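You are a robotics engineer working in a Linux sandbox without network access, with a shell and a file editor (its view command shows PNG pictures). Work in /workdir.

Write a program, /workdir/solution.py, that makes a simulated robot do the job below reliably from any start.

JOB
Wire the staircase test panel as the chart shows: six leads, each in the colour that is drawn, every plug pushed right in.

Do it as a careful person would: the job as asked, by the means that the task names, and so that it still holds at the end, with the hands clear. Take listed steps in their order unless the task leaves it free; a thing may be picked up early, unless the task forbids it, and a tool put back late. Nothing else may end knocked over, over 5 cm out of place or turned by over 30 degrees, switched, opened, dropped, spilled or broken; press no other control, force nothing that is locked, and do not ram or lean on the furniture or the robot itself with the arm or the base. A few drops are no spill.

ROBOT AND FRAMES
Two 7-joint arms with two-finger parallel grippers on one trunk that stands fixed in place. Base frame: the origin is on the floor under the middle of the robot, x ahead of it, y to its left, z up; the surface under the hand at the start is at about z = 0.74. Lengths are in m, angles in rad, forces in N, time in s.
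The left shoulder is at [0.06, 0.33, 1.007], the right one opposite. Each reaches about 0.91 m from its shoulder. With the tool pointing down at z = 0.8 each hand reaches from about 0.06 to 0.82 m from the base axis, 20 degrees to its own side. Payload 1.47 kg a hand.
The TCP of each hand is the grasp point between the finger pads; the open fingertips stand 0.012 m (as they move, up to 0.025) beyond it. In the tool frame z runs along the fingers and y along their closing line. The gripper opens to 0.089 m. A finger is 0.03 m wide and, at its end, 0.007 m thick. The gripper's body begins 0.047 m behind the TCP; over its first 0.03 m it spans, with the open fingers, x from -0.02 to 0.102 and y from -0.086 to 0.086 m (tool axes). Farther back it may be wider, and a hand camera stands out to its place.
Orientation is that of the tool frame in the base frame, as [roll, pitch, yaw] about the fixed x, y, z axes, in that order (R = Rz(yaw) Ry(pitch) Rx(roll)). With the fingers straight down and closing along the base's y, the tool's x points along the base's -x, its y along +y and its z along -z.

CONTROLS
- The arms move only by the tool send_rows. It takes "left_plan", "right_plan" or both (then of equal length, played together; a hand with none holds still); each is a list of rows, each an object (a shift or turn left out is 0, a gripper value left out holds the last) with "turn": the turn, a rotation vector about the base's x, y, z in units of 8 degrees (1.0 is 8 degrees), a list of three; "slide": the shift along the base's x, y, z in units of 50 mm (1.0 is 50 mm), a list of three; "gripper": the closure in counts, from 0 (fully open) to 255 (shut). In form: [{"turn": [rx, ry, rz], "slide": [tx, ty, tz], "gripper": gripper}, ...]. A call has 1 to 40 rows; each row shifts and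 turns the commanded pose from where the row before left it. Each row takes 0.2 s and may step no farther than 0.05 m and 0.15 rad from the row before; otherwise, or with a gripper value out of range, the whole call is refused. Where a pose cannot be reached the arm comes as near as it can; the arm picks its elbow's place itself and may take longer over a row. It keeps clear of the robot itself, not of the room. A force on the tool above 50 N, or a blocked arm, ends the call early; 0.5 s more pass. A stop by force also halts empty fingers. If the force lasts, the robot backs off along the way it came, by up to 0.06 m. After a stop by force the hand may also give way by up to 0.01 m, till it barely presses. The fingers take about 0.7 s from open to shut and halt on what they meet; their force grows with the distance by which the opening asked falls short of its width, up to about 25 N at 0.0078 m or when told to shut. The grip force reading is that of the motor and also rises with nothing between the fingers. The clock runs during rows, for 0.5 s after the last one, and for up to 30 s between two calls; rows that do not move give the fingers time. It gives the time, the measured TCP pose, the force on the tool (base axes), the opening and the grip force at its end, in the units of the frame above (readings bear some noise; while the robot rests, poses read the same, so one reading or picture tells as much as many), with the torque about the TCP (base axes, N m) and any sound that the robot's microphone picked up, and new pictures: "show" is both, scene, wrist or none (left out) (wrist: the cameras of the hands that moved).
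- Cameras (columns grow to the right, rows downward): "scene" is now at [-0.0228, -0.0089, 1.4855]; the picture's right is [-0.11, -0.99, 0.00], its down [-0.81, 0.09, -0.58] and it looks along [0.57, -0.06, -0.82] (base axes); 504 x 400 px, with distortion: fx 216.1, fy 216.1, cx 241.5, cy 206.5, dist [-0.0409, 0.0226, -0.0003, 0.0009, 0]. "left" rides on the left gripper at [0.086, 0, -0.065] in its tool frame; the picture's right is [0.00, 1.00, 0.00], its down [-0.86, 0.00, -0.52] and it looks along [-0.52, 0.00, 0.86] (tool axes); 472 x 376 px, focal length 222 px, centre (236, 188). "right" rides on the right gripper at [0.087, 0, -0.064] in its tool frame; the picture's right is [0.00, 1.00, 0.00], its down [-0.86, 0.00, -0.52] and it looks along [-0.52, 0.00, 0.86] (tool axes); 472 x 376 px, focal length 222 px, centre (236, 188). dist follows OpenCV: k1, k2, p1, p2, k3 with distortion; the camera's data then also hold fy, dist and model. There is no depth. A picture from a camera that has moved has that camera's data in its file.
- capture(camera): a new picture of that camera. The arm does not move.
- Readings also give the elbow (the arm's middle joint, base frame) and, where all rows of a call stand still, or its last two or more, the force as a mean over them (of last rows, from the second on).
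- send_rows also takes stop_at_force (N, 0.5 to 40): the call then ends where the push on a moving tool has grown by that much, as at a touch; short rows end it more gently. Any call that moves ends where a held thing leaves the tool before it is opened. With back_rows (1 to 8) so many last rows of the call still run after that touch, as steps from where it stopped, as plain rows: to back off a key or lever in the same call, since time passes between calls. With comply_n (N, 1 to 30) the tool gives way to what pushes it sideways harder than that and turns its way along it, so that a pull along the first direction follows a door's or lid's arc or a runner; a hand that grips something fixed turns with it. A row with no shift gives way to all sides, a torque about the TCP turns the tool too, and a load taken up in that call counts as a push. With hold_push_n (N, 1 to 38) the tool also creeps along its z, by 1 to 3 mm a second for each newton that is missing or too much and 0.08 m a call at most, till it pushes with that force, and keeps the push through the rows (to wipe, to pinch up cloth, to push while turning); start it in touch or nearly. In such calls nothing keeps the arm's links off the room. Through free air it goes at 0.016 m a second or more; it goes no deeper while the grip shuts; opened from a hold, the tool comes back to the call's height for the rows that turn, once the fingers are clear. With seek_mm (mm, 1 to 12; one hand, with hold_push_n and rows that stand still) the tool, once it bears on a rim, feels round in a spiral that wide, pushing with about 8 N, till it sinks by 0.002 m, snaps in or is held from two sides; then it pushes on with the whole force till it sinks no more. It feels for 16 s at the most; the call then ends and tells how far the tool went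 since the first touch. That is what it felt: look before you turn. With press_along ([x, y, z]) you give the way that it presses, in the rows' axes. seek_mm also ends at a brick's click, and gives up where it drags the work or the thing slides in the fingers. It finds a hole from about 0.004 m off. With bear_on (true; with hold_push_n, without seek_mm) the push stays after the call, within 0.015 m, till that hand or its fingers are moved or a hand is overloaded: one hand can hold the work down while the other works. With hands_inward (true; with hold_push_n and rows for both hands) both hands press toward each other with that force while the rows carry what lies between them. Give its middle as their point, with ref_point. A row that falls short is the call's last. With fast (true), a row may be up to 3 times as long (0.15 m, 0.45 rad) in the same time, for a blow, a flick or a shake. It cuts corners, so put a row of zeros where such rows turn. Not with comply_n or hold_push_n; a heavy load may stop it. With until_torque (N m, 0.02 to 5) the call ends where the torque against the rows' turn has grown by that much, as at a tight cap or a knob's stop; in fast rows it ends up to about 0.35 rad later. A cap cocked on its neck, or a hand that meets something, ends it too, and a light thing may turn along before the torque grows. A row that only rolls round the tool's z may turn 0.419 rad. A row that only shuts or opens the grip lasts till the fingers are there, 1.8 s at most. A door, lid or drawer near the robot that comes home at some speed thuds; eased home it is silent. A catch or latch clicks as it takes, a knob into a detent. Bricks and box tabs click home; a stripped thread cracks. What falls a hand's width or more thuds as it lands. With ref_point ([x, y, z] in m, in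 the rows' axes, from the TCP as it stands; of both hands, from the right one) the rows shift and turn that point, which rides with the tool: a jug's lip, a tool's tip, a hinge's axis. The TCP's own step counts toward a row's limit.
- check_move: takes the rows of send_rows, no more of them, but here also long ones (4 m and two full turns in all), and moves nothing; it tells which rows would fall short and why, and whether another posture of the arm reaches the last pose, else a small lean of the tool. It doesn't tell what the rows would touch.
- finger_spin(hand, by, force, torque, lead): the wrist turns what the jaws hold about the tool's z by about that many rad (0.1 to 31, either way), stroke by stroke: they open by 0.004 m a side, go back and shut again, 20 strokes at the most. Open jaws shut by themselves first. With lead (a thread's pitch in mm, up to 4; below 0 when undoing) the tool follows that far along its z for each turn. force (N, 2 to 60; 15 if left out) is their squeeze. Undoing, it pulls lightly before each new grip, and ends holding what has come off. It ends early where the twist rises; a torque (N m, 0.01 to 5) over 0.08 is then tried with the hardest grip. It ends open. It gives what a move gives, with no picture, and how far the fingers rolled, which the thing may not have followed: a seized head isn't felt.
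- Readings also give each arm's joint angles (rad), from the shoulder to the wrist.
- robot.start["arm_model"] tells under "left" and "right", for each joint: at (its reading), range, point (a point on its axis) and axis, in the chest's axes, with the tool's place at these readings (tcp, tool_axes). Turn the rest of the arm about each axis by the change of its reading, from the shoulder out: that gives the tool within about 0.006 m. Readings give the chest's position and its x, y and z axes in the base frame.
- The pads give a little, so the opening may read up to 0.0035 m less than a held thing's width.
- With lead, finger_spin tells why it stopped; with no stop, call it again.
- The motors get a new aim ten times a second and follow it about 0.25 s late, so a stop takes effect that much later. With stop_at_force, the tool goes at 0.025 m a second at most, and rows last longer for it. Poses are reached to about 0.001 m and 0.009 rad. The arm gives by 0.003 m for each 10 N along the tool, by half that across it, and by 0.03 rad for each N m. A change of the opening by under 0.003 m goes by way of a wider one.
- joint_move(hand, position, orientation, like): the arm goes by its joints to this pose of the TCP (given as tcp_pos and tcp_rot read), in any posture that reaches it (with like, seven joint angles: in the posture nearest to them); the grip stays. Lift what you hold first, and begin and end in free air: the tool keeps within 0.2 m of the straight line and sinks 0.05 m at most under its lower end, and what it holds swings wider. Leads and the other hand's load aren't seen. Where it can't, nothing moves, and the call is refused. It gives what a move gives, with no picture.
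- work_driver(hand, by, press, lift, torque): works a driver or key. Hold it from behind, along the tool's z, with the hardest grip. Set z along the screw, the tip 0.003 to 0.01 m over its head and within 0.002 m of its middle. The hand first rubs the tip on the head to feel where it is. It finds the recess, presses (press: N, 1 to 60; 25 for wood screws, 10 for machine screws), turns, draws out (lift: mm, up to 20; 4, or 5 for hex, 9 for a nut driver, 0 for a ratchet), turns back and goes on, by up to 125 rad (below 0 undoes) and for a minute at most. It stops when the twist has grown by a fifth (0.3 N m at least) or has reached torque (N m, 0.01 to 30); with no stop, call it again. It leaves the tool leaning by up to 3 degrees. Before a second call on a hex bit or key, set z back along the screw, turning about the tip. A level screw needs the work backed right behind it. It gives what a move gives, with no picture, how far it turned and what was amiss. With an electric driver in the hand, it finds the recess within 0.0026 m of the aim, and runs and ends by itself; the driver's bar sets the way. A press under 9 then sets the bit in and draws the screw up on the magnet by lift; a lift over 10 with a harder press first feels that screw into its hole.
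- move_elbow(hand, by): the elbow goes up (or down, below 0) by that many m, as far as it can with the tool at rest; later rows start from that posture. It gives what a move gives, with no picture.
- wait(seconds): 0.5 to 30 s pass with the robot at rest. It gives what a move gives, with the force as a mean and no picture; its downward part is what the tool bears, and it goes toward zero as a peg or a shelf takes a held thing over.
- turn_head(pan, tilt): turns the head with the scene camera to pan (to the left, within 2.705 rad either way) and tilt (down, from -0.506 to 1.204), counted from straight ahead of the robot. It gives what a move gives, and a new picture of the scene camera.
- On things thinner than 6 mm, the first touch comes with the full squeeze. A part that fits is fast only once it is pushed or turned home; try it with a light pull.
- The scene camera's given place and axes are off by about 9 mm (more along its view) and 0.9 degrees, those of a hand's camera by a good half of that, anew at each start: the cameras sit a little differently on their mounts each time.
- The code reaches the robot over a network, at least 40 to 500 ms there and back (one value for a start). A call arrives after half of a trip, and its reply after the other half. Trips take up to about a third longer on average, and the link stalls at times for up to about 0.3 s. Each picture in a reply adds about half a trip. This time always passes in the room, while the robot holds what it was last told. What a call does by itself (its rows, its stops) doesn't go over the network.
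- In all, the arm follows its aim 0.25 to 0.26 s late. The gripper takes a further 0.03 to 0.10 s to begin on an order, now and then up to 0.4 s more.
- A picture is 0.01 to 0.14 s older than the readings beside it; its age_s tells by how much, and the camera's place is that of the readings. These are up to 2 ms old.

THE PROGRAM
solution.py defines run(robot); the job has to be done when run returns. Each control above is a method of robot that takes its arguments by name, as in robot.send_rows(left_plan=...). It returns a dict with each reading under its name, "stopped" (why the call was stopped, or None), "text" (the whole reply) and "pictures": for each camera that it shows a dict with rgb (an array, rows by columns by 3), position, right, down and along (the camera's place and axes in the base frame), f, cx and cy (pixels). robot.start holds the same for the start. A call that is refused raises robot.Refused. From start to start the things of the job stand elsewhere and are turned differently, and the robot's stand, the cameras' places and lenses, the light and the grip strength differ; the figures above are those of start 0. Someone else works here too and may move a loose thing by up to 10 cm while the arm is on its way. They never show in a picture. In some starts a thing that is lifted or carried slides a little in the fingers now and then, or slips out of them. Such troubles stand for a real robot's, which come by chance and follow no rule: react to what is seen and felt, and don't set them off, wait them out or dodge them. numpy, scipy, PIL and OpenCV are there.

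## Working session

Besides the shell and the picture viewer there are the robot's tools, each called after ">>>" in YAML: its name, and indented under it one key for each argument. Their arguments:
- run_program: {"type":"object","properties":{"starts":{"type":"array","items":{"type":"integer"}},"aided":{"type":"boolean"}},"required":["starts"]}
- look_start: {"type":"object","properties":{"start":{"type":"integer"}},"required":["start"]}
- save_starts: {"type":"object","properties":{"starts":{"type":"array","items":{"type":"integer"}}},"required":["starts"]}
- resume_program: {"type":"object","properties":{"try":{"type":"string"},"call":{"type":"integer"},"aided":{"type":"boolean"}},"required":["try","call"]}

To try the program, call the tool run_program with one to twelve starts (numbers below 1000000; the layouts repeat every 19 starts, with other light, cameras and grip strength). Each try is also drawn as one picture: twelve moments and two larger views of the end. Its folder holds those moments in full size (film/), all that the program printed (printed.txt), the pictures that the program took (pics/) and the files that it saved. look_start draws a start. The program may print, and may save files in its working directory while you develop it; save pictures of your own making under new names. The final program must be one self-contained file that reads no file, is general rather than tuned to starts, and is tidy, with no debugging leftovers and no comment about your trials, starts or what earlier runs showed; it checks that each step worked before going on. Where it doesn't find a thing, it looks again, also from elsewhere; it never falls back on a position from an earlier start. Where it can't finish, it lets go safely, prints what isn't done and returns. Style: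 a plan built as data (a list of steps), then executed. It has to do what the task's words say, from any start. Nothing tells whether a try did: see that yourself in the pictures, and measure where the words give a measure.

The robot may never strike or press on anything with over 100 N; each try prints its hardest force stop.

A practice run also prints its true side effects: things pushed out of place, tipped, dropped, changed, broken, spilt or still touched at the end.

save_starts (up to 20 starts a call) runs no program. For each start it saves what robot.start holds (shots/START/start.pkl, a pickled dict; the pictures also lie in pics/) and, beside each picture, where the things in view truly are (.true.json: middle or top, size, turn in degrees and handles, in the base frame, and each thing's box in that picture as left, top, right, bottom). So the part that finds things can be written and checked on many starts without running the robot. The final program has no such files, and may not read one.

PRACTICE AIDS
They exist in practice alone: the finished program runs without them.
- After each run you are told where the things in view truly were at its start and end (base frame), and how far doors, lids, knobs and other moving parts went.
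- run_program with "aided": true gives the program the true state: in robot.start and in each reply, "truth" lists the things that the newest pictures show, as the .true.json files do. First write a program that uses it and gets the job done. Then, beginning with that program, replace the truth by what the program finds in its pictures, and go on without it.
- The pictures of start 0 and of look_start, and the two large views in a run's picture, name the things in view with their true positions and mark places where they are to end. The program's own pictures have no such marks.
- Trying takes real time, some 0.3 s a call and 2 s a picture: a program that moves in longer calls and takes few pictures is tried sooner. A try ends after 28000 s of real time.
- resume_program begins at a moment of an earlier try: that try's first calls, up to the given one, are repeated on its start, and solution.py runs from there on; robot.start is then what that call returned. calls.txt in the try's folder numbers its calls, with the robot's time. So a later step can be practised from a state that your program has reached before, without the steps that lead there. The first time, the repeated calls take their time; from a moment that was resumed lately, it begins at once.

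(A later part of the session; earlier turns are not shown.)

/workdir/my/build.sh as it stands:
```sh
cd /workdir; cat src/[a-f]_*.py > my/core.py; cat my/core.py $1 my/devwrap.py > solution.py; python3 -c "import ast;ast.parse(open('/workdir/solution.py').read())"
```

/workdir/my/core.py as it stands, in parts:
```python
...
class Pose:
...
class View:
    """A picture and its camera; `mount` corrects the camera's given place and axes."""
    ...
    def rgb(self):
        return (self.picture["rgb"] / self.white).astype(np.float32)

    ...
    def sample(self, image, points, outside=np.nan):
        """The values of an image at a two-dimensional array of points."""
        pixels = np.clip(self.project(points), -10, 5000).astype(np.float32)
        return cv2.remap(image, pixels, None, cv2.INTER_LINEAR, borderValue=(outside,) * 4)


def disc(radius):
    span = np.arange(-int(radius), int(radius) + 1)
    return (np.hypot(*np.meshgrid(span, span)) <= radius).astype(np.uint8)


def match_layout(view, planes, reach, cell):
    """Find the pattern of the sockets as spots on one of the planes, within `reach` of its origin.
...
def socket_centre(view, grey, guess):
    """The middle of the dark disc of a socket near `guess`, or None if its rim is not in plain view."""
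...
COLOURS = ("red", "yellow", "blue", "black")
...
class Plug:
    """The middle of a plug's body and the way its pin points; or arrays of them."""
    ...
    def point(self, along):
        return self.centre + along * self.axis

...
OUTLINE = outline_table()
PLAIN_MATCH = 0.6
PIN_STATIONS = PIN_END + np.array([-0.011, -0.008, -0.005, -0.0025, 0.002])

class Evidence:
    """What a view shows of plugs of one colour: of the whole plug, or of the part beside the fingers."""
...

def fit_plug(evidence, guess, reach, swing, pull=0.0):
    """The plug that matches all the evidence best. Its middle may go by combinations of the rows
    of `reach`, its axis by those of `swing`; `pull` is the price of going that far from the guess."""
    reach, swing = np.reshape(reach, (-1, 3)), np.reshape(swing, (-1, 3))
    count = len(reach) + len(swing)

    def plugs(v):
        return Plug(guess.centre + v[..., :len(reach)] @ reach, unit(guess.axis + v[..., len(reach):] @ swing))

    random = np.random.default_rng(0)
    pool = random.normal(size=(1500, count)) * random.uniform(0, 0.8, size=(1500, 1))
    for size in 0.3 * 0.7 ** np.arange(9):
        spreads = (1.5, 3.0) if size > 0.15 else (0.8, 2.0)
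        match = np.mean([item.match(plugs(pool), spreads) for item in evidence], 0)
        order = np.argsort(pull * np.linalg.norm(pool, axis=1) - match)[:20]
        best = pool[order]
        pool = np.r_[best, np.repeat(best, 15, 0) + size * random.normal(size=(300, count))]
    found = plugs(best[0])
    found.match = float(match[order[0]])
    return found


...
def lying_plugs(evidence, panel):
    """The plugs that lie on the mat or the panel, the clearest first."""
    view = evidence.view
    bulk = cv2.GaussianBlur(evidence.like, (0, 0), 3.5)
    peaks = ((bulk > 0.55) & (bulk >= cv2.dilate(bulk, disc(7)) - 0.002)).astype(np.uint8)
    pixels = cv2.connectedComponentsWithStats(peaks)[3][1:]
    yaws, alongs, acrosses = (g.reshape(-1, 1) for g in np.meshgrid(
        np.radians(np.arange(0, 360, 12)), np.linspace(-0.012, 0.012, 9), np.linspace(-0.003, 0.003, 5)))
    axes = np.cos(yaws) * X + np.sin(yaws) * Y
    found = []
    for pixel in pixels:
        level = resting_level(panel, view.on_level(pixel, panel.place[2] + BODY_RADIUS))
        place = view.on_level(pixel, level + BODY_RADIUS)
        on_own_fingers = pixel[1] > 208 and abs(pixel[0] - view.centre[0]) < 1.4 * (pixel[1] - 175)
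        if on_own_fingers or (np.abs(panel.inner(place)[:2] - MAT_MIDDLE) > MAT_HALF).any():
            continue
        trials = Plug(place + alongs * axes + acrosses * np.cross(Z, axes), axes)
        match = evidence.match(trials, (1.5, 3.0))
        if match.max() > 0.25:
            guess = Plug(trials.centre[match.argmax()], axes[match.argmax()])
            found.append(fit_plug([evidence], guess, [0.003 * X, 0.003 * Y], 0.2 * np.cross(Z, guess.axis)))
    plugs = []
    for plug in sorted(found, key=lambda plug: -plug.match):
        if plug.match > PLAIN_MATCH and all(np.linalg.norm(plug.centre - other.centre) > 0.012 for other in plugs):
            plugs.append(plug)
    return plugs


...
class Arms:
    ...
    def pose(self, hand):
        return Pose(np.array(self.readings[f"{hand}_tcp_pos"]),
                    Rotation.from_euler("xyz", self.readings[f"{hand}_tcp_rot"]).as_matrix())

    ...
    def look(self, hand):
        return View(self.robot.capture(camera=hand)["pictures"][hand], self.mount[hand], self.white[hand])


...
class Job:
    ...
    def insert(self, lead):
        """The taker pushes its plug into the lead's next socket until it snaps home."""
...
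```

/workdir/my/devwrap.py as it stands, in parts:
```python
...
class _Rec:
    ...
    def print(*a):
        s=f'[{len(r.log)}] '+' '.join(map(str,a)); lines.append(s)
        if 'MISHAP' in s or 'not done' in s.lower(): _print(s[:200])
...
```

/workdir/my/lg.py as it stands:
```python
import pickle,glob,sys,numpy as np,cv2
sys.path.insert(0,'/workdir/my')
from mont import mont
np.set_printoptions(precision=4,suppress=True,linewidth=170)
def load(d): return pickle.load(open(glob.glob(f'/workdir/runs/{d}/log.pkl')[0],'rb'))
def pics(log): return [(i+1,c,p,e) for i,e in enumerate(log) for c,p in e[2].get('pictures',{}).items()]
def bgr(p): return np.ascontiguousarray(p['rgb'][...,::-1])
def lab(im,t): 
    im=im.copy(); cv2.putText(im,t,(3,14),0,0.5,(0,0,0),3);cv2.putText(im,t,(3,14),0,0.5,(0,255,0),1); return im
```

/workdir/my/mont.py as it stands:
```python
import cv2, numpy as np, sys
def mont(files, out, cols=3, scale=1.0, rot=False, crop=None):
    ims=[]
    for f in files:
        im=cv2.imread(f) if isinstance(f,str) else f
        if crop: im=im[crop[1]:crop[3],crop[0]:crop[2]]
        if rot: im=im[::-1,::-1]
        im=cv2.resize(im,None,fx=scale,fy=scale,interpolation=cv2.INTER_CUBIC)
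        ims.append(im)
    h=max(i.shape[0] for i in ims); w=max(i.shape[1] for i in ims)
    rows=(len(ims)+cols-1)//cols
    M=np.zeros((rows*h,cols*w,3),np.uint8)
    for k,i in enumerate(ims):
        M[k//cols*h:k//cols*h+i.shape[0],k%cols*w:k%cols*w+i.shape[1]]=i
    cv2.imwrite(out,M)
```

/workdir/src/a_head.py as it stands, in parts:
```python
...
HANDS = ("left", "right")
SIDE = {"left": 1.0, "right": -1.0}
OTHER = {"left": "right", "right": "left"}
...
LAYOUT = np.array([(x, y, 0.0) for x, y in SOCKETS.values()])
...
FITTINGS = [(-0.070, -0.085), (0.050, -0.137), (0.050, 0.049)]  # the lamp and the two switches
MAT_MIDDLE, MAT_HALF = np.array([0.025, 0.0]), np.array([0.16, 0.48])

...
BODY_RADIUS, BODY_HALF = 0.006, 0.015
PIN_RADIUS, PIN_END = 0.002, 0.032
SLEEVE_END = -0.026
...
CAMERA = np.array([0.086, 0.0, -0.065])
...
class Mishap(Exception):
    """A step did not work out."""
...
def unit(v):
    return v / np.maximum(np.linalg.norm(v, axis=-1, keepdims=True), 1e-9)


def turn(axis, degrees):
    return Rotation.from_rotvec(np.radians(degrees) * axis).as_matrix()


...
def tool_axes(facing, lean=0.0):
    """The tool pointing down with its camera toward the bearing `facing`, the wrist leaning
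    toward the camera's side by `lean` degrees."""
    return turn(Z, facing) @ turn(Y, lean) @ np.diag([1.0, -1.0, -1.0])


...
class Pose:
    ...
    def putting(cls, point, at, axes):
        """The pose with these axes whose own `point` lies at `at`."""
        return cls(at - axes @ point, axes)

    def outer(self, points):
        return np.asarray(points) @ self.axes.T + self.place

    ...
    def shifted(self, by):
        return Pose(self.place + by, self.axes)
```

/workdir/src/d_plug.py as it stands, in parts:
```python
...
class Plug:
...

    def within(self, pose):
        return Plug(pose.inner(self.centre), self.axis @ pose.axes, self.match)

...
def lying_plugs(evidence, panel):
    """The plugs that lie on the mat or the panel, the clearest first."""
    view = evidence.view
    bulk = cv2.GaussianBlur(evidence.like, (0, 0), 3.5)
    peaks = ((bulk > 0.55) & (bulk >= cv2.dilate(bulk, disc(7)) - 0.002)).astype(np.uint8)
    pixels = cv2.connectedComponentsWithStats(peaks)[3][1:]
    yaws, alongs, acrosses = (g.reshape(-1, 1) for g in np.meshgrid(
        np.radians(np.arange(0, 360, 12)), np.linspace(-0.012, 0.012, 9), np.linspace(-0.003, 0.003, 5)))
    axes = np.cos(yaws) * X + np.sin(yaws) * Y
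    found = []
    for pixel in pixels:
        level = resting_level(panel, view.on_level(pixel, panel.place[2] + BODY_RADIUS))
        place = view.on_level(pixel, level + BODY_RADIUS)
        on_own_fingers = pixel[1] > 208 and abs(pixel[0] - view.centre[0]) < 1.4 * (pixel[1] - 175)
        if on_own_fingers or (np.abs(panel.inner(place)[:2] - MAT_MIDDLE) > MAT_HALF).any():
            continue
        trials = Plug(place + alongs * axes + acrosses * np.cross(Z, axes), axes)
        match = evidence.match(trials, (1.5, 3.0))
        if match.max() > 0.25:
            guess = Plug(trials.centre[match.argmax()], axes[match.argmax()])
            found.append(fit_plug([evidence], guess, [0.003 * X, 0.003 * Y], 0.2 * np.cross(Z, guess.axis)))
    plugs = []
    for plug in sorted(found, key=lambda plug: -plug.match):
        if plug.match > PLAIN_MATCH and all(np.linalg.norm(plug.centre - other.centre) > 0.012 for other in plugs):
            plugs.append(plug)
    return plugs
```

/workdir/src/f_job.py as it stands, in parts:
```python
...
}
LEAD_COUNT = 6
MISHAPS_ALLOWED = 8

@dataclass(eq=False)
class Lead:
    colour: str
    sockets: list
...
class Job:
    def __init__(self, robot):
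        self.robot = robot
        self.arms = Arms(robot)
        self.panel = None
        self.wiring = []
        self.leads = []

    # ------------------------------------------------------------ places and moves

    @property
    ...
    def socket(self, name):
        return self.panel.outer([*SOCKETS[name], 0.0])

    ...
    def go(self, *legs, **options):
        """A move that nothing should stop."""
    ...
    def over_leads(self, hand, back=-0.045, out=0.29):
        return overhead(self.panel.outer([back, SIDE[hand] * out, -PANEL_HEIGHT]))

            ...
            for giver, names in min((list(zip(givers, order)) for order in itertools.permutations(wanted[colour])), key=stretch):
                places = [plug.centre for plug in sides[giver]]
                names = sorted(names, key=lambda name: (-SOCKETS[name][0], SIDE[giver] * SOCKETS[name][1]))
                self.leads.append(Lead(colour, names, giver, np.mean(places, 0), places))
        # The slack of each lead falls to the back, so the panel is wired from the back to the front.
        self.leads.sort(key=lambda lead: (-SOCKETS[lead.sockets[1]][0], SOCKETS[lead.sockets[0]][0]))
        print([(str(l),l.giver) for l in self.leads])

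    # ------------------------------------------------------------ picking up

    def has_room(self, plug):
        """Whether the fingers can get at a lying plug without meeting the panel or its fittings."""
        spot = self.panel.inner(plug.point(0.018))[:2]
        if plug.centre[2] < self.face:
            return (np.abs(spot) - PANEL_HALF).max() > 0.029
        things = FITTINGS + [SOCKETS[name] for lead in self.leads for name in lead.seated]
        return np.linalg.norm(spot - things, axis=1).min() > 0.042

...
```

View /workdir/my/m.png

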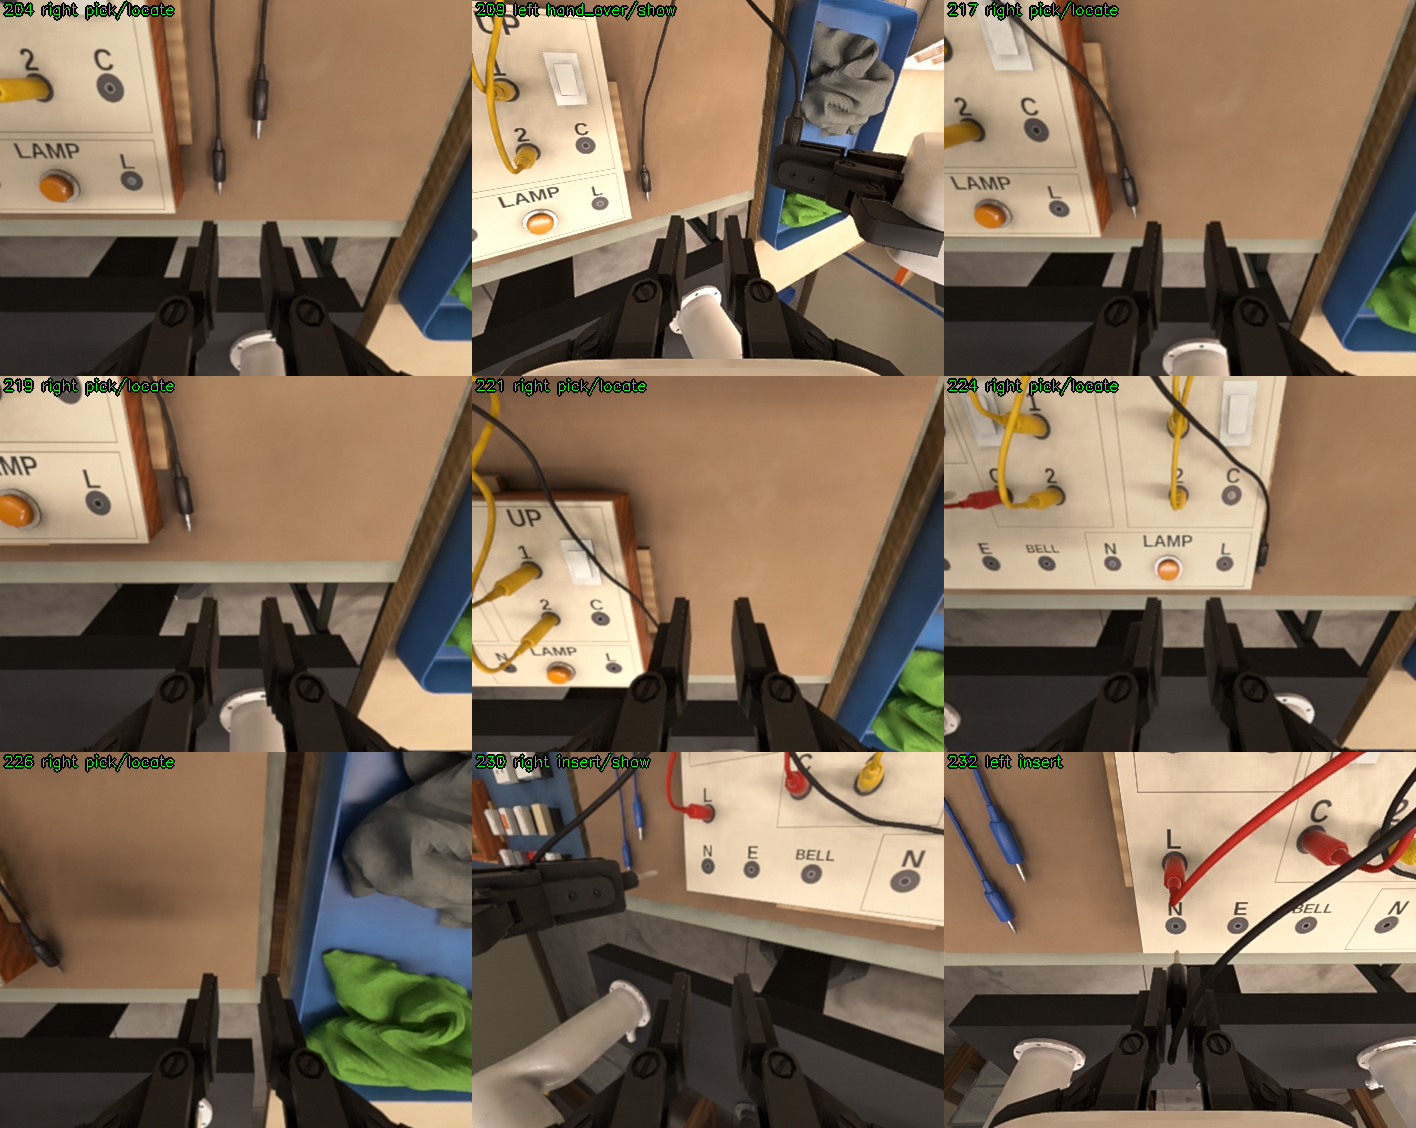

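```bash
cd /workdir && cat > my/ds.py <<'E'
import sys; sys.path.insert(0,'/workdir/my')
from lg import *
from core import *
def context(run):
    cps=pickle.load(open(f'/workdir/runs/{run}/cps.pkl','rb')); c=pickle.loads(cps[min(cps)])
    return Pose(c[0],c[1]),c[2],c[3]
def views(run,keys):
    st,log=load(run); panel,mount,white=context(run)
    for i,c,p,e in pics(log):
        if any(k in e[3] for k in keys): yield i,c,View(p,mount[c],white[c]),panel,e,log
def truth(e,colour): return [np.array(t['middle']) for t in e[2].get('truth',[]) if t.get('name')==colour+' plug']
E
cat > my/t9.py <<'E'
from ds import *
import core; core.PLAIN_MATCH=0.3
out=[]
for run in sys.argv[1:]:
  for i,c,v,panel,e,log in views(run,('locate','find_leads')):
    for col in COLOURS:
        ev=Evidence(v,col)
        for p in lying_plugs(ev,panel):
            T=truth(e,col); d=min([np.linalg.norm(t-p.point(0.0035)) for t in T]+[1])
            out.append((run,i,col,p.centre,p.axis,p.match,d,v.picture,v.white,v.pose.place,v.pose.axes))
pickle.dump(out,open('/workdir/my/cands.pkl','wb'))
for col in COLOURS[:3]:
    print(col,'true',sorted(round(o[5],2) for o in out if o[2]==col and o[6]<0.004)[:8],'false',sorted((round(o[5],2),o[0][:3],o[1],round(o[6],3)) for o in out if o[2]==col and o[6]>=0.004)[::-1][:6])
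ims=[]
for o in sorted([o for o in out if o[2]=='black'],key=lambda o:-o[5])[:56]:
    v=View(o[7]); v.pose=Pose(o[9],o[10]); a,b=np.meshgrid(np.arange(-.04,.045,.0005),np.arange(-.02,.02,.0005))
    im=v.sample(v.rgb,o[3]+a[...,None]*o[4]+b[...,None]*np.cross(Z,o[4]),0.0).astype(np.uint8)[...,::-1]
    ims.append(lab(np.ascontiguousarray(im),f'{o[5]:.2f} {o[0][1:3]}/{o[1]}'))
mont(ims,'/workdir/my/m.png',8,1)
E
export OMP_NUM_THREADS=1 OPENBLAS_NUM_THREADS=1; timeout 550 python3 my/t9.py 008_start0 009_start2 010_start3
```

```text
Traceback (most recent call last):
  File "/workdir/my/t9.py", line 9, in <module>
    T=truth(e,col); d=min([np.linalg.norm(t-p.point(0.0035)) for t in T]+[1])
  File "/workdir/my/ds.py", line 11, in truth
    def truth(e,colour): return [np.array(t['middle']) for t in e[2].get('truth',[]) if t.get('name')==colour+' plug']
                                          ~^^^^^^^^^^
KeyError: 'middle'
```

View /workdir/my/m.png

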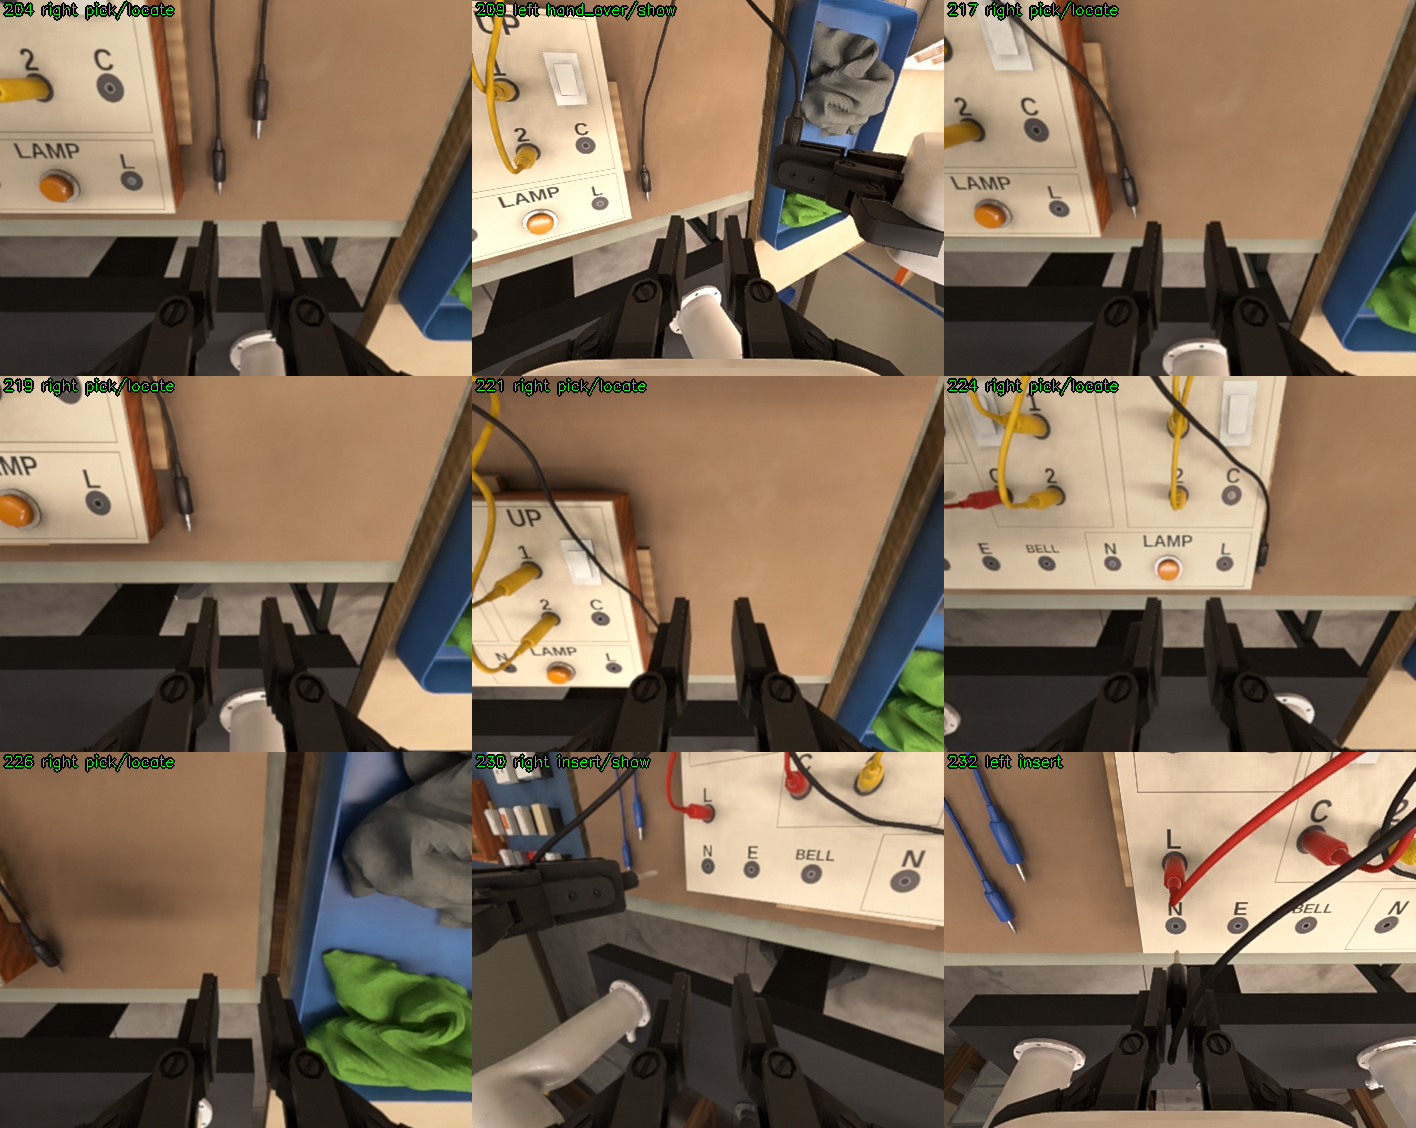

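```bash
cd /workdir && python3 - <<'E'
import sys; sys.path.insert(0,'my')
from lg import *
st,log=load('010_start3')
for t in log[216][2]['truth']: print(t)
E
```

```text
{'name': 'red test lead', 'centre': [0.558, 0.022, 0.839], 'corners': [[0.462, 0.0, 0.83], [0.463, 0.0, 0.834], [0.633, 0.016, 0.819], [0.63, 0.043, 0.814]], 'top_z': 0.856}
{'name': 'red plug', 'centre': [0.462, 0.0, 0.804], 'size': [0.012, 0.012, 0.057], 'yaw': -137.0, 'tilt': 0, 'foot_top_z': [0.775, 0.832]}
{'name': 'red plug', 'centre': [0.512, 0.035, 0.804], 'size': [0.012, 0.012, 0.057], 'yaw': -91.0, 'tilt': 0, 'foot_top_z': [0.775, 0.832]}
{'name': 'red test lead', 'centre': [0.525, 0.043, 0.87], 'corners': [[0.448, 0.085, 0.83], [0.534, -0.023, 0.877], [0.578, 0.041, 0.897], [0.514, 0.085, 0.846]], 'top_z': 0.902}
{'name': 'red plug', 'centre': [0.512, 0.085, 0.804], 'size': [0.012, 0.012, 0.057], 'yaw': -90.0, 'tilt': 0, 'foot_top_z': [0.775, 0.832]}
{'name': 'red plug', 'centre': [0.447, 0.085, 0.804], 'size': [0.012, 0.012, 0.057], 'yaw': -5.0, 'tilt': 1, 'foot_top_z': [0.775, 0.832]}
{'name': 'yellow test lead', 'centre': [0.577, -0.122, 0.827], 'corners': [[0.512, -0.15, 0.83], [0.624, -0.173, 0.798], [0.63, -0.131, 0.793], [0.512, -0.045, 0.83]], 'top_z': 0.853}
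{'name': 'yellow plug', 'centre': [0.512, -0.045, 0.804], 'size': [0.012, 0.012, 0.057], 'yaw': -136.0, 'tilt': 0, 'foot_top_z': [0.775, 0.832]}
{'name': 'yellow plug', 'centre': [0.512, -0.15, 0.804], 'size': [0.012, 0.012, 0.057], 'yaw': -89.0, 'tilt': 0, 'foot_top_z': [0.775, 0.832]}
{'name': 'yellow test lead', 'centre': [0.53, -0.121, 0.845], 'corners': [[0.462, -0.15, 0.83], [0.592, -0.168, 0.829], [0.593, -0.137, 0.848], [0.462, -0.045, 0.83]], 'top_z': 0.855}
{'name': 'yellow plug', 'centre': [0.462, -0.045, 0.804], 'size': [0.012, 0.012, 0.057], 'yaw': -90.0, 'tilt': 0, 'foot_top_z': [0.775, 0.832]}
{'name': 'yellow plug', 'centre': [0.462, -0.15, 0.804], 'size': [0.012, 0.012, 0.057], 'yaw': 0.0, 'tilt': 0, 'foot_top_z': [0.775, 0.832]}
{'name': 'blue test lead', 'centre': [0.538, 0.233, 0.754], 'corners': [[0.42, 0.248, 0.758], [0.616, 0.214, 0.754], [0.617, 0.246, 0.754], [0.42, 0.248, 0.758]], 'top_z': 0.758}
{'name': 'blue plug', 'centre': [0.394, 0.248, 0.758], 'size': [0.012, 0.012, 0.057], 'yaw': -90.0, 'tilt': 90, 'foot_top_z': [0.752, 0.764]}
{'name': 'blue plug', 'centre': [0.449, 0.214, 0.758], 'size': [0.012, 0.012, 0.057], 'yaw': -90.0, 'tilt': 90, 'foot_top_z': [0.752, 0.764]}
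{'name': 'black test lead', 'centre': [0.516, -0.187, 0.847], 'corners': [[0.419, -0.245, 0.759], [0.484, -0.236, 0.779], [0.582, -0.171, 0.862], [0.472, -0.137, 0.929]], 'top_z': 0.931}
```

```bash
cd /workdir && sed -i "s/t\['middle'\]/t['centre']/" my/ds.py && export OMP_NUM_THREADS=1 OPENBLAS_NUM_THREADS=1; timeout 550 python3 my/t9.py 008_start0 009_start2 010_start3
```

```text
red true [0.63, 0.68, 0.68, 0.7, 0.72, 0.72, 0.73, 0.74] false [(0.53, '010', 224, np.float64(0.02)), (0.41, '008', 43, np.float64(0.017)), (0.4, '010', 25, np.float64(0.017)), (0.38, '010', 28, np.float64(0.039)), (0.37, '010', 87, np.float64(0.085)), (0.37, '009', 21, np.float64(0.02))]
yellow true [0.61, 0.66, 0.66, 0.66, 0.67, 0.68, 0.68, 0.72] false [(0.69, '010', 221, np.float64(0.009)), (0.66, '008', 43, np.float64(0.004)), (0.59, '010', 221, np.float64(0.014)), (0.45, '010', 224, np.float64(0.026)), (0.44, '010', 224, np.float64(0.035)), (0.44, '010', 204, np.float64(0.009))]
blue true [0.75, 0.78, 0.78, 0.79, 0.8, 0.81, 0.82, 0.82] false [(0.34, '010', 226, np.float64(0.742)), (0.33, '010', 221, np.float64(0.739)), (0.33, '009', 21, np.float64(0.125)), (0.32, '010', 87, np.float64(0.743)), (0.31, '009', 33, np.float64(0.12)), (0.31, '008', 29, np.float64(0.129))]
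```

View /workdir/my/m.png

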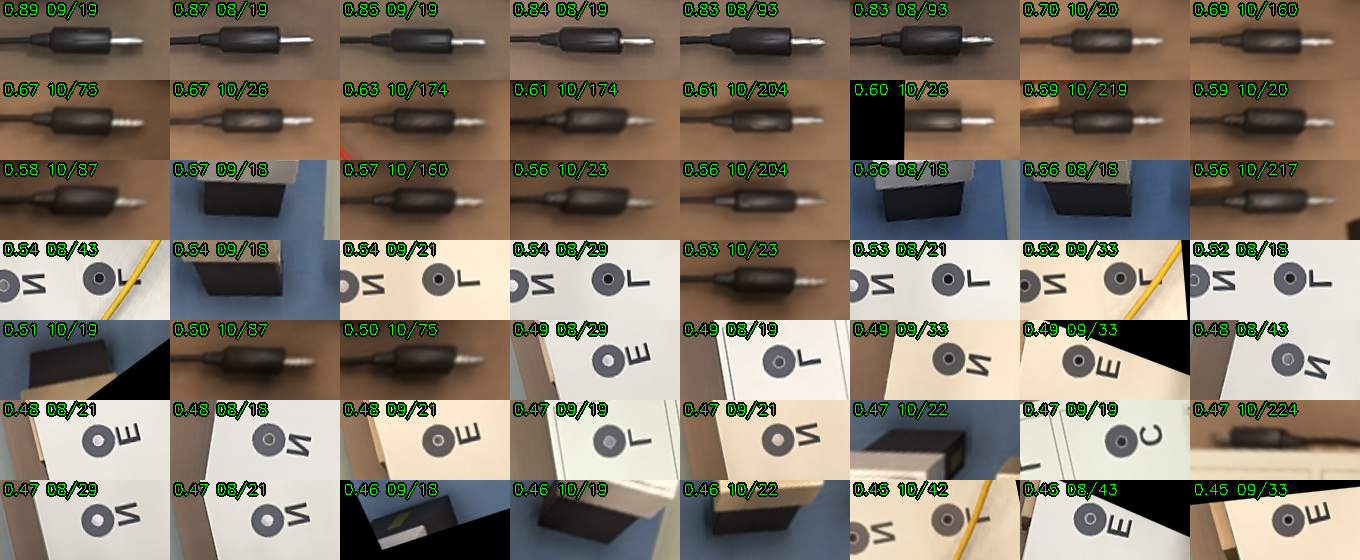

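```bash
cd /workdir && cat > my/t10.py <<'E'
from ds import *
out=pickle.load(open('/workdir/my/cands.pkl','rb'))
def resemblance(self, plug):
    along, across = np.meshgrid(np.arange(-0.034, 0.0265, 0.001), np.arange(-0.011, 0.0115, 0.001))
    radius = np.select([along > BODY_HALF, along > -BODY_HALF, along > SLEEVE_END], [-1, BODY_RADIUS, 0.003], 0.002)
    shape = cv2.GaussianBlur((np.abs(across) < radius + 1e-4).astype(float), (0, 0), 1.0)
    side = unit(np.cross(plug.centre - self.view.pose.place, plug.axis))
    seen = self.view.sample(self.strength, plug.point(along[..., None]) + across[..., None] * side)
    if np.isnan(seen).any(): return 0.0
    seen=np.clip(seen,*np.percentile(seen,[30,80]))
    return float(np.corrcoef(shape.ravel(), seen.ravel())[0, 1])
R=[];ims=[]
cache={}
for o in out:
    key=o[:3]
    if key not in cache:
        v=View(o[7],white=o[8]); v.pose=Pose(o[9],o[10]); cache={key:Evidence(v,o[2])}
    R.append(resemblance(cache[key],Plug(o[3],o[4])))
for col in COLOURS[:3]:
    print(col,'true',sorted(round(r,2) for o,r in zip(out,R) if o[2]==col and o[6]<0.005)[:8],'false',sorted((round(r,2),round(o[5],2),o[1]) for o,r in zip(out,R) if o[2]==col and o[6]>=0.005)[::-1][:6])
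for r,o in sorted([(r,o) for o,r in zip(out,R) if o[2]=='black'],key=lambda o:-o[0])[:48]:
    v=View(o[7]); v.pose=Pose(o[9],o[10]); a,b=np.meshgrid(np.arange(-.04,.045,.0005),np.arange(-.02,.02,.0005))
    im=v.sample(v.rgb,o[3]+a[...,None]*o[4]+b[...,None]*np.cross(Z,o[4]),0.0).astype(np.uint8)[...,::-1]
    ims.append(lab(np.ascontiguousarray(im),f'{r:.2f} {o[5]:.2f} {o[0][1:3]}/{o[1]}'))
mont(ims,'/workdir/my/m.png',8,1)
E
export OMP_NUM_THREADS=1 OPENBLAS_NUM_THREADS=1; timeout 550 python3 my/t10.py
```

```text
red true [0.0, 0.0, 0.92, 0.92, 0.94, 0.94, 0.94, 0.94] false [(0.49, 0.36, 131), (0.48, 0.33, 131), (0.46, 0.37, 21), (0.44, 0.33, 33), (0.37, 0.32, 29), (0.29, 0.38, 28)]
yellow true [0.0, 0.0, 0.91, 0.93, 0.94, 0.94, 0.95, 0.95] false [(0.86, 0.69, 221), (0.77, 0.59, 221), (0.61, 0.43, 224), (0.52, 0.38, 43), (0.51, 0.35, 33), (0.51, 0.33, 42)]
blue true [0.0, 0.83, 0.88, 0.9, 0.92, 0.92, 0.92, 0.93] false [(0.4, 0.34, 226), (nan, 0.33, 221), (0.43, 0.32, 87), (0.0, 0.33, 21), (0.0, 0.31, 33), (0.0, 0.31, 29)]
numpy/lib/_function_base_impl.py:3065: RuntimeWarning: invalid value encountered in divide
  c /= stddev[:, None]
numpy/lib/_function_base_impl.py:3066: RuntimeWarning: invalid value encountered in divide
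  c /= stddev[None, :]
```

View /workdir/my/m.png

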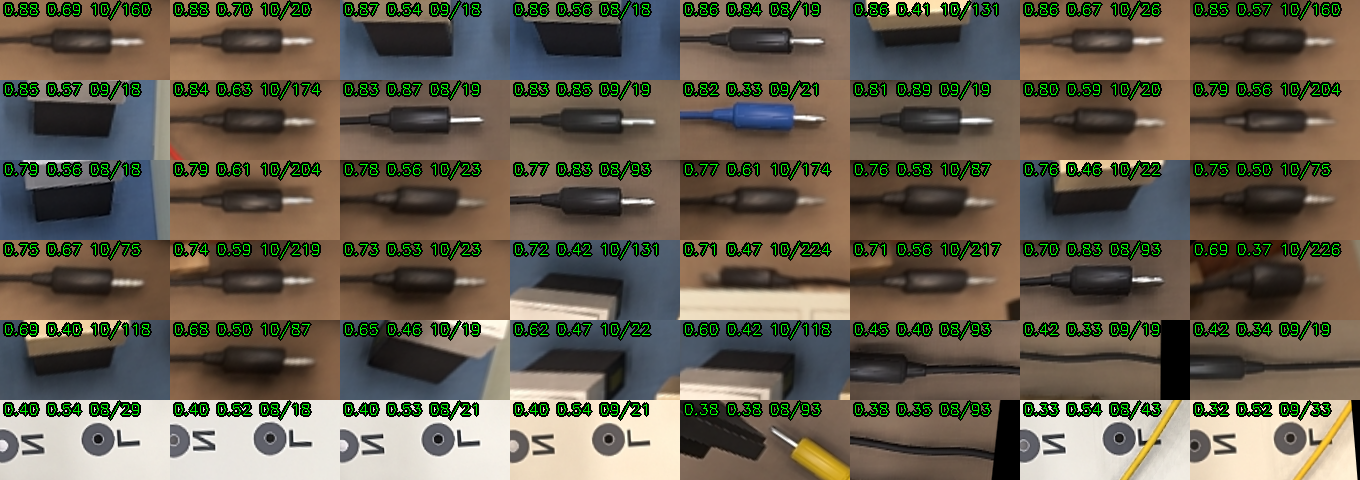

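```bash
cd /workdir && cat > my/ed.py <<'E'
def sub(f,a,b,cnt=1):
    f='/workdir/src/'+f; s=open(f).read(); assert a in s,(f,a); open(f,'w').write(s.replace(a,b,cnt))
def cut(f,a,b,new):
    f='/workdir/src/'+f; s=open(f).read(); i=s.index(a); j=s.index(b,i) if b else len(s); open(f,'w').write(s[:i]+new+s[j:])
E
cd my && python3 - <<'E'
from ed import *
sub('d_plug.py','PLAIN_MATCH = 0.6\n','')
sub('d_plug.py','''

def fit_plug(''','''
    def resemblance(self, plug):
        """How well the picture follows the shape of a plug's body and of its tail, whatever the
        contrast and the sharpness."""
        along, across = np.meshgrid(np.arange(-0.030, 0.0245, 0.001), np.arange(-0.011, 0.0115, 0.001))
        radius = np.select([along > BODY_HALF, along > -BODY_HALF], [0, BODY_RADIUS], 0.003)
        shape = cv2.GaussianBlur((np.abs(across) < 1.02 * radius).astype(float), (0, 0), 1.0)
        side = unit(np.cross(plug.centre - self.view.pose.place, plug.axis))
        points = plug.point(along[..., None]) + across[..., None] * side
        seen = self.view.sample(self.strength, points)
        if np.isnan(seen).any() or np.average(self.view.sample(self.like, points), weights=shape ** 4) < 0.45:
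            return 0.0
        seen = np.clip(seen, *np.percentile(seen, [30, 80]))
        return min(float(unit(shape[part] - shape[part].mean()) @ unit(seen[part] - seen[part].mean()))
                   for part in (along > -0.022, along < -0.019))


def fit_plug(''')
cut('d_plug.py','            found.append(fit_plug([evidence]',None,'''            plug = fit_plug([evidence], guess, [0.003 * X, 0.003 * Y], 0.2 * np.cross(Z, guess.axis))
            resemblance = evidence.resemblance(plug)
            if plug.match > 0.33 and resemblance > RES:
                found.append(Plug(plug.centre, plug.axis, (plug.match + resemblance) / 2))
                found[-1].dbg=(round(plug.match,2),round(resemblance,2))
    plugs = []
    for plug in sorted(found, key=lambda plug: -plug.match):
        if all(np.linalg.norm(plug.centre - other.centre) > 0.012 for other in plugs):
            plugs.append(plug)
    return plugs
RES=0.55
''')
sub('a_head.py','np.array([0.16, 0.48])','np.array([0.16, 0.44])')
E
cd ..; sh my/build.sh; cat > my/t9.py <<'E'
from ds import *
import core; core.RES=0.3
out=[]; rng=np.random.default_rng(0)
for run,ids in (('008_start0',(18,19,43,93)),('009_start2',(18,19,33)),('010_start3',(19,20,23,75,87,131,204,217,219,224,226))):
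  for i,c,v,panel,e,log in views(run,('locate','find_leads')):
   if i in ids:
    for aug in range(4):
      im=v.picture['rgb'].astype(np.float32)
      if aug==1: im=cv2.GaussianBlur(im,(0,0),0.8)
      if aug==2: im=im*0.65+rng.normal(size=im.shape)*4
      if aug==3: im=im*1.35+rng.normal(size=im.shape)*4
      w=copy.copy(v); w.picture=dict(v.picture,rgb=np.clip(im,0,255).astype(np.uint8))
      for col in ('black',) if aug else COLOURS:
        for p in lying_plugs(Evidence(w,col),panel):
            out.append((run,i,col,p.centre,p.axis,p.dbg,aug,w))
ims=[]
import collections
print({k:[sum(o[:2]==k and o[6]==a and o[2]=='black' and o[5][1]>0.55 for o in out) for a in range(4)] for k in sorted({o[:2] for o in out})})
for o in sorted(out,key=lambda o:o[5][1])[:48]:
    v=o[7]; a,b=np.meshgrid(np.arange(-.04,.045,.0005),np.arange(-.02,.02,.0005))
    im=v.sample(v.rgb,o[3]+a[...,None]*o[4]+b[...,None]*np.cross(Z,o[4]),0.0).clip(0,255).astype(np.uint8)[...,::-1]
    ims.append(lab(np.ascontiguousarray(im),f'{o[5][1]} {o[5][0]} {o[1]}/{o[6]}'))
mont(ims,'/workdir/my/m.png',8,1)
E
export OMP_NUM_THREADS=1 OPENBLAS_NUM_THREADS=1; timeout 550 python3 my/t9.py
```

```text
{('008_start0', 18): [0, 0, 0, 0], ('008_start0', 19): [2, 2, 2, 2], ('008_start0', 43): [0, 0, 0, 0], ('008_start0', 93): [2, 3, 2, 2], ('009_start2', 18): [0, 0, 0, 0], ('009_start2', 19): [2, 2, 3, 2], ('009_start2', 33): [0, 0, 0, 0], ('010_start3', 19): [0, 0, 0, 0], ('010_start3', 20): [2, 2, 2, 2], ('010_start3', 23): [2, 2, 2, 2], ('010_start3', 75): [2, 2, 2, 2], ('010_start3', 87): [2, 2, 2, 2], ('010_start3', 131): [0, 0, 0, 0], ('010_start3', 204): [2, 2, 2, 2], ('010_start3', 217): [1, 1, 1, 1], ('010_start3', 219): [1, 1, 1, 1], ('010_start3', 224): [1, 1, 1, 1], ('010_start3', 226): [1, 1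, 1, 1]}
```

View /workdir/my/m.png

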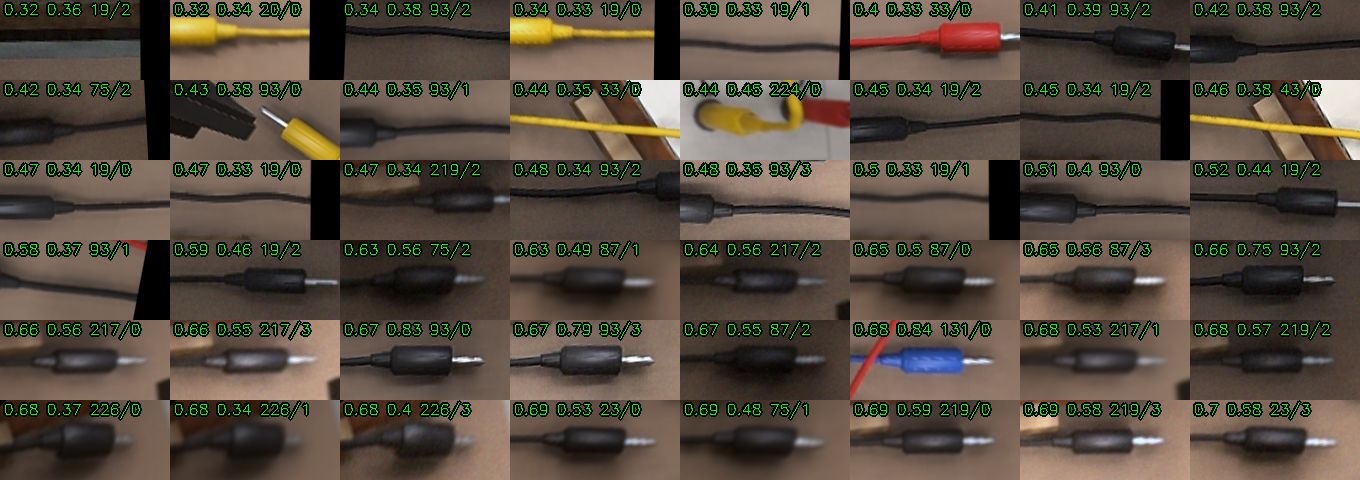

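```bash
cd /workdir/my && python3 - <<'E'
from ed import *
cut('d_plug.py','            resemblance = evidence.resemblance(plug)',None,'''            resemblance = evidence.resemblance(plug)
            plug.match = (plug.match + resemblance) / 2
            if min(plug.match, resemblance) > 0.5:
                found.append(plug)
    plugs = []
    for plug in sorted(found, key=lambda plug: -plug.match):
        if all(plug.distance(other.centre) > 0.008 for other in plugs):
            plugs.append(plug)
    return plugs
''')
sub('d_plug.py','''    def within(self, pose):''','''    def distance(self, place):
        """From a place to the plug's axis."""
        return np.linalg.norm(place - self.point(np.clip((place - self.centre) @ self.axis, SLEEVE_END, PIN_END)))

    def within(self, pose):''')
cut('d_plug.py','    bulk = cv2.GaussianBlur(evidence.like','    pixels = cv2.conn','''    relief = cv2.morphologyEx(evidence.strength, cv2.MORPH_TOPHAT, np.ones((31, 31), np.uint8))
    bulk = cv2.GaussianBlur(np.tanh(relief) * evidence.like, (0, 0), 3.5)
    peaks = ((bulk > 0.38) & (bulk >= cv2.dilate(bulk, disc(7)) - 0.002)).astype(np.uint8)
''')
f='f_job.py'
cut(f,'LEAD_COUNT = 6','\n\n@dataclass(eq','''SURVEY = ("find_panel", "read_chart", "calibrate", "find_leads")
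LEAD_COUNT = 6
MISHAPS_PER_LEAD, MISHAPS_IN_LOOKING = 10, 5
''')
sub(f,'''        self.leads = []
''','''        self.leads = []
        self.done = set()
        self.mishaps = 0
''')
sub(f,'''    # ------------------------------------------------------------ picking up
''','''    def follow_panel(self, view):
        """See whether the panel still stands in its place, and follow it if not."""
        grey = view.rgb.mean(-1)

        def sighted(panel):
            pairs = [(spot, socket_centre(view, grey, panel.outer(spot))) for spot in LAYOUT]
            return np.array([pair for pair in pairs if pair[1] is not None]).reshape(-1, 2, 3).swapaxes(0, 1)

        spots, seen = sighted(self.panel)
        if len(spots) < 2:
            planes = [Pose(self.panel.place, turn(Z, yaw) @ self.panel.axes) for yaw in range(-30, 31)]
            spots, seen = sighted(match_layout(view, planes, (0.11, 0.11), 0.002)[1])
        print('follow', len(spots), len(spots) and (np.median(seen - self.panel.outer(spots), 0)*1e3).round(1))
        if len(spots) >= 3 and np.median(np.linalg.norm(seen - self.panel.outer(spots), axis=1)) > 0.002:
            before, after = ((points - points.mean(0)) @ [1, 1j, 0] for points in (spots, seen))
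            self.panel = Pose.putting(spots.mean(0), seen.mean(0), turn(Z, np.angle(np.vdot(before, after), deg=True)))
            raise Mishap("the panel has moved")

    def inspect(self):
        """Look at the wired panel from the front, to see that every plug stands in its socket."""
        for hand in HANDS:
            for eye in ([-0.16, 0.10, 0.17], [-0.13, -0.03, 0.20]):
                pose = Pose.putting(CAMERA, self.panel.outer(eye * np.array([1, SIDE[hand], 1])), tool_axes(-SIDE[hand] * 175, -15))
                self.go({hand: pose, OTHER[hand]: self.over_leads(OTHER[hand], out=0.33).shifted(0.08 * Z)}, rest=1)
                self.arms.look(hand)

    # ------------------------------------------------------------ picking up
''')
E
sed -n '/def has_room/,/def holds_plug/p' ../src/f_job.py | head -5
```

```text
    def has_room(self, plug):
        """Whether the fingers can get at a lying plug without meeting the panel or its fittings."""
        spot = self.panel.inner(plug.point(0.018))[:2]
        if plug.centre[2] < self.face:
            return (np.abs(spot) - PANEL_HALF).max() > 0.029
```

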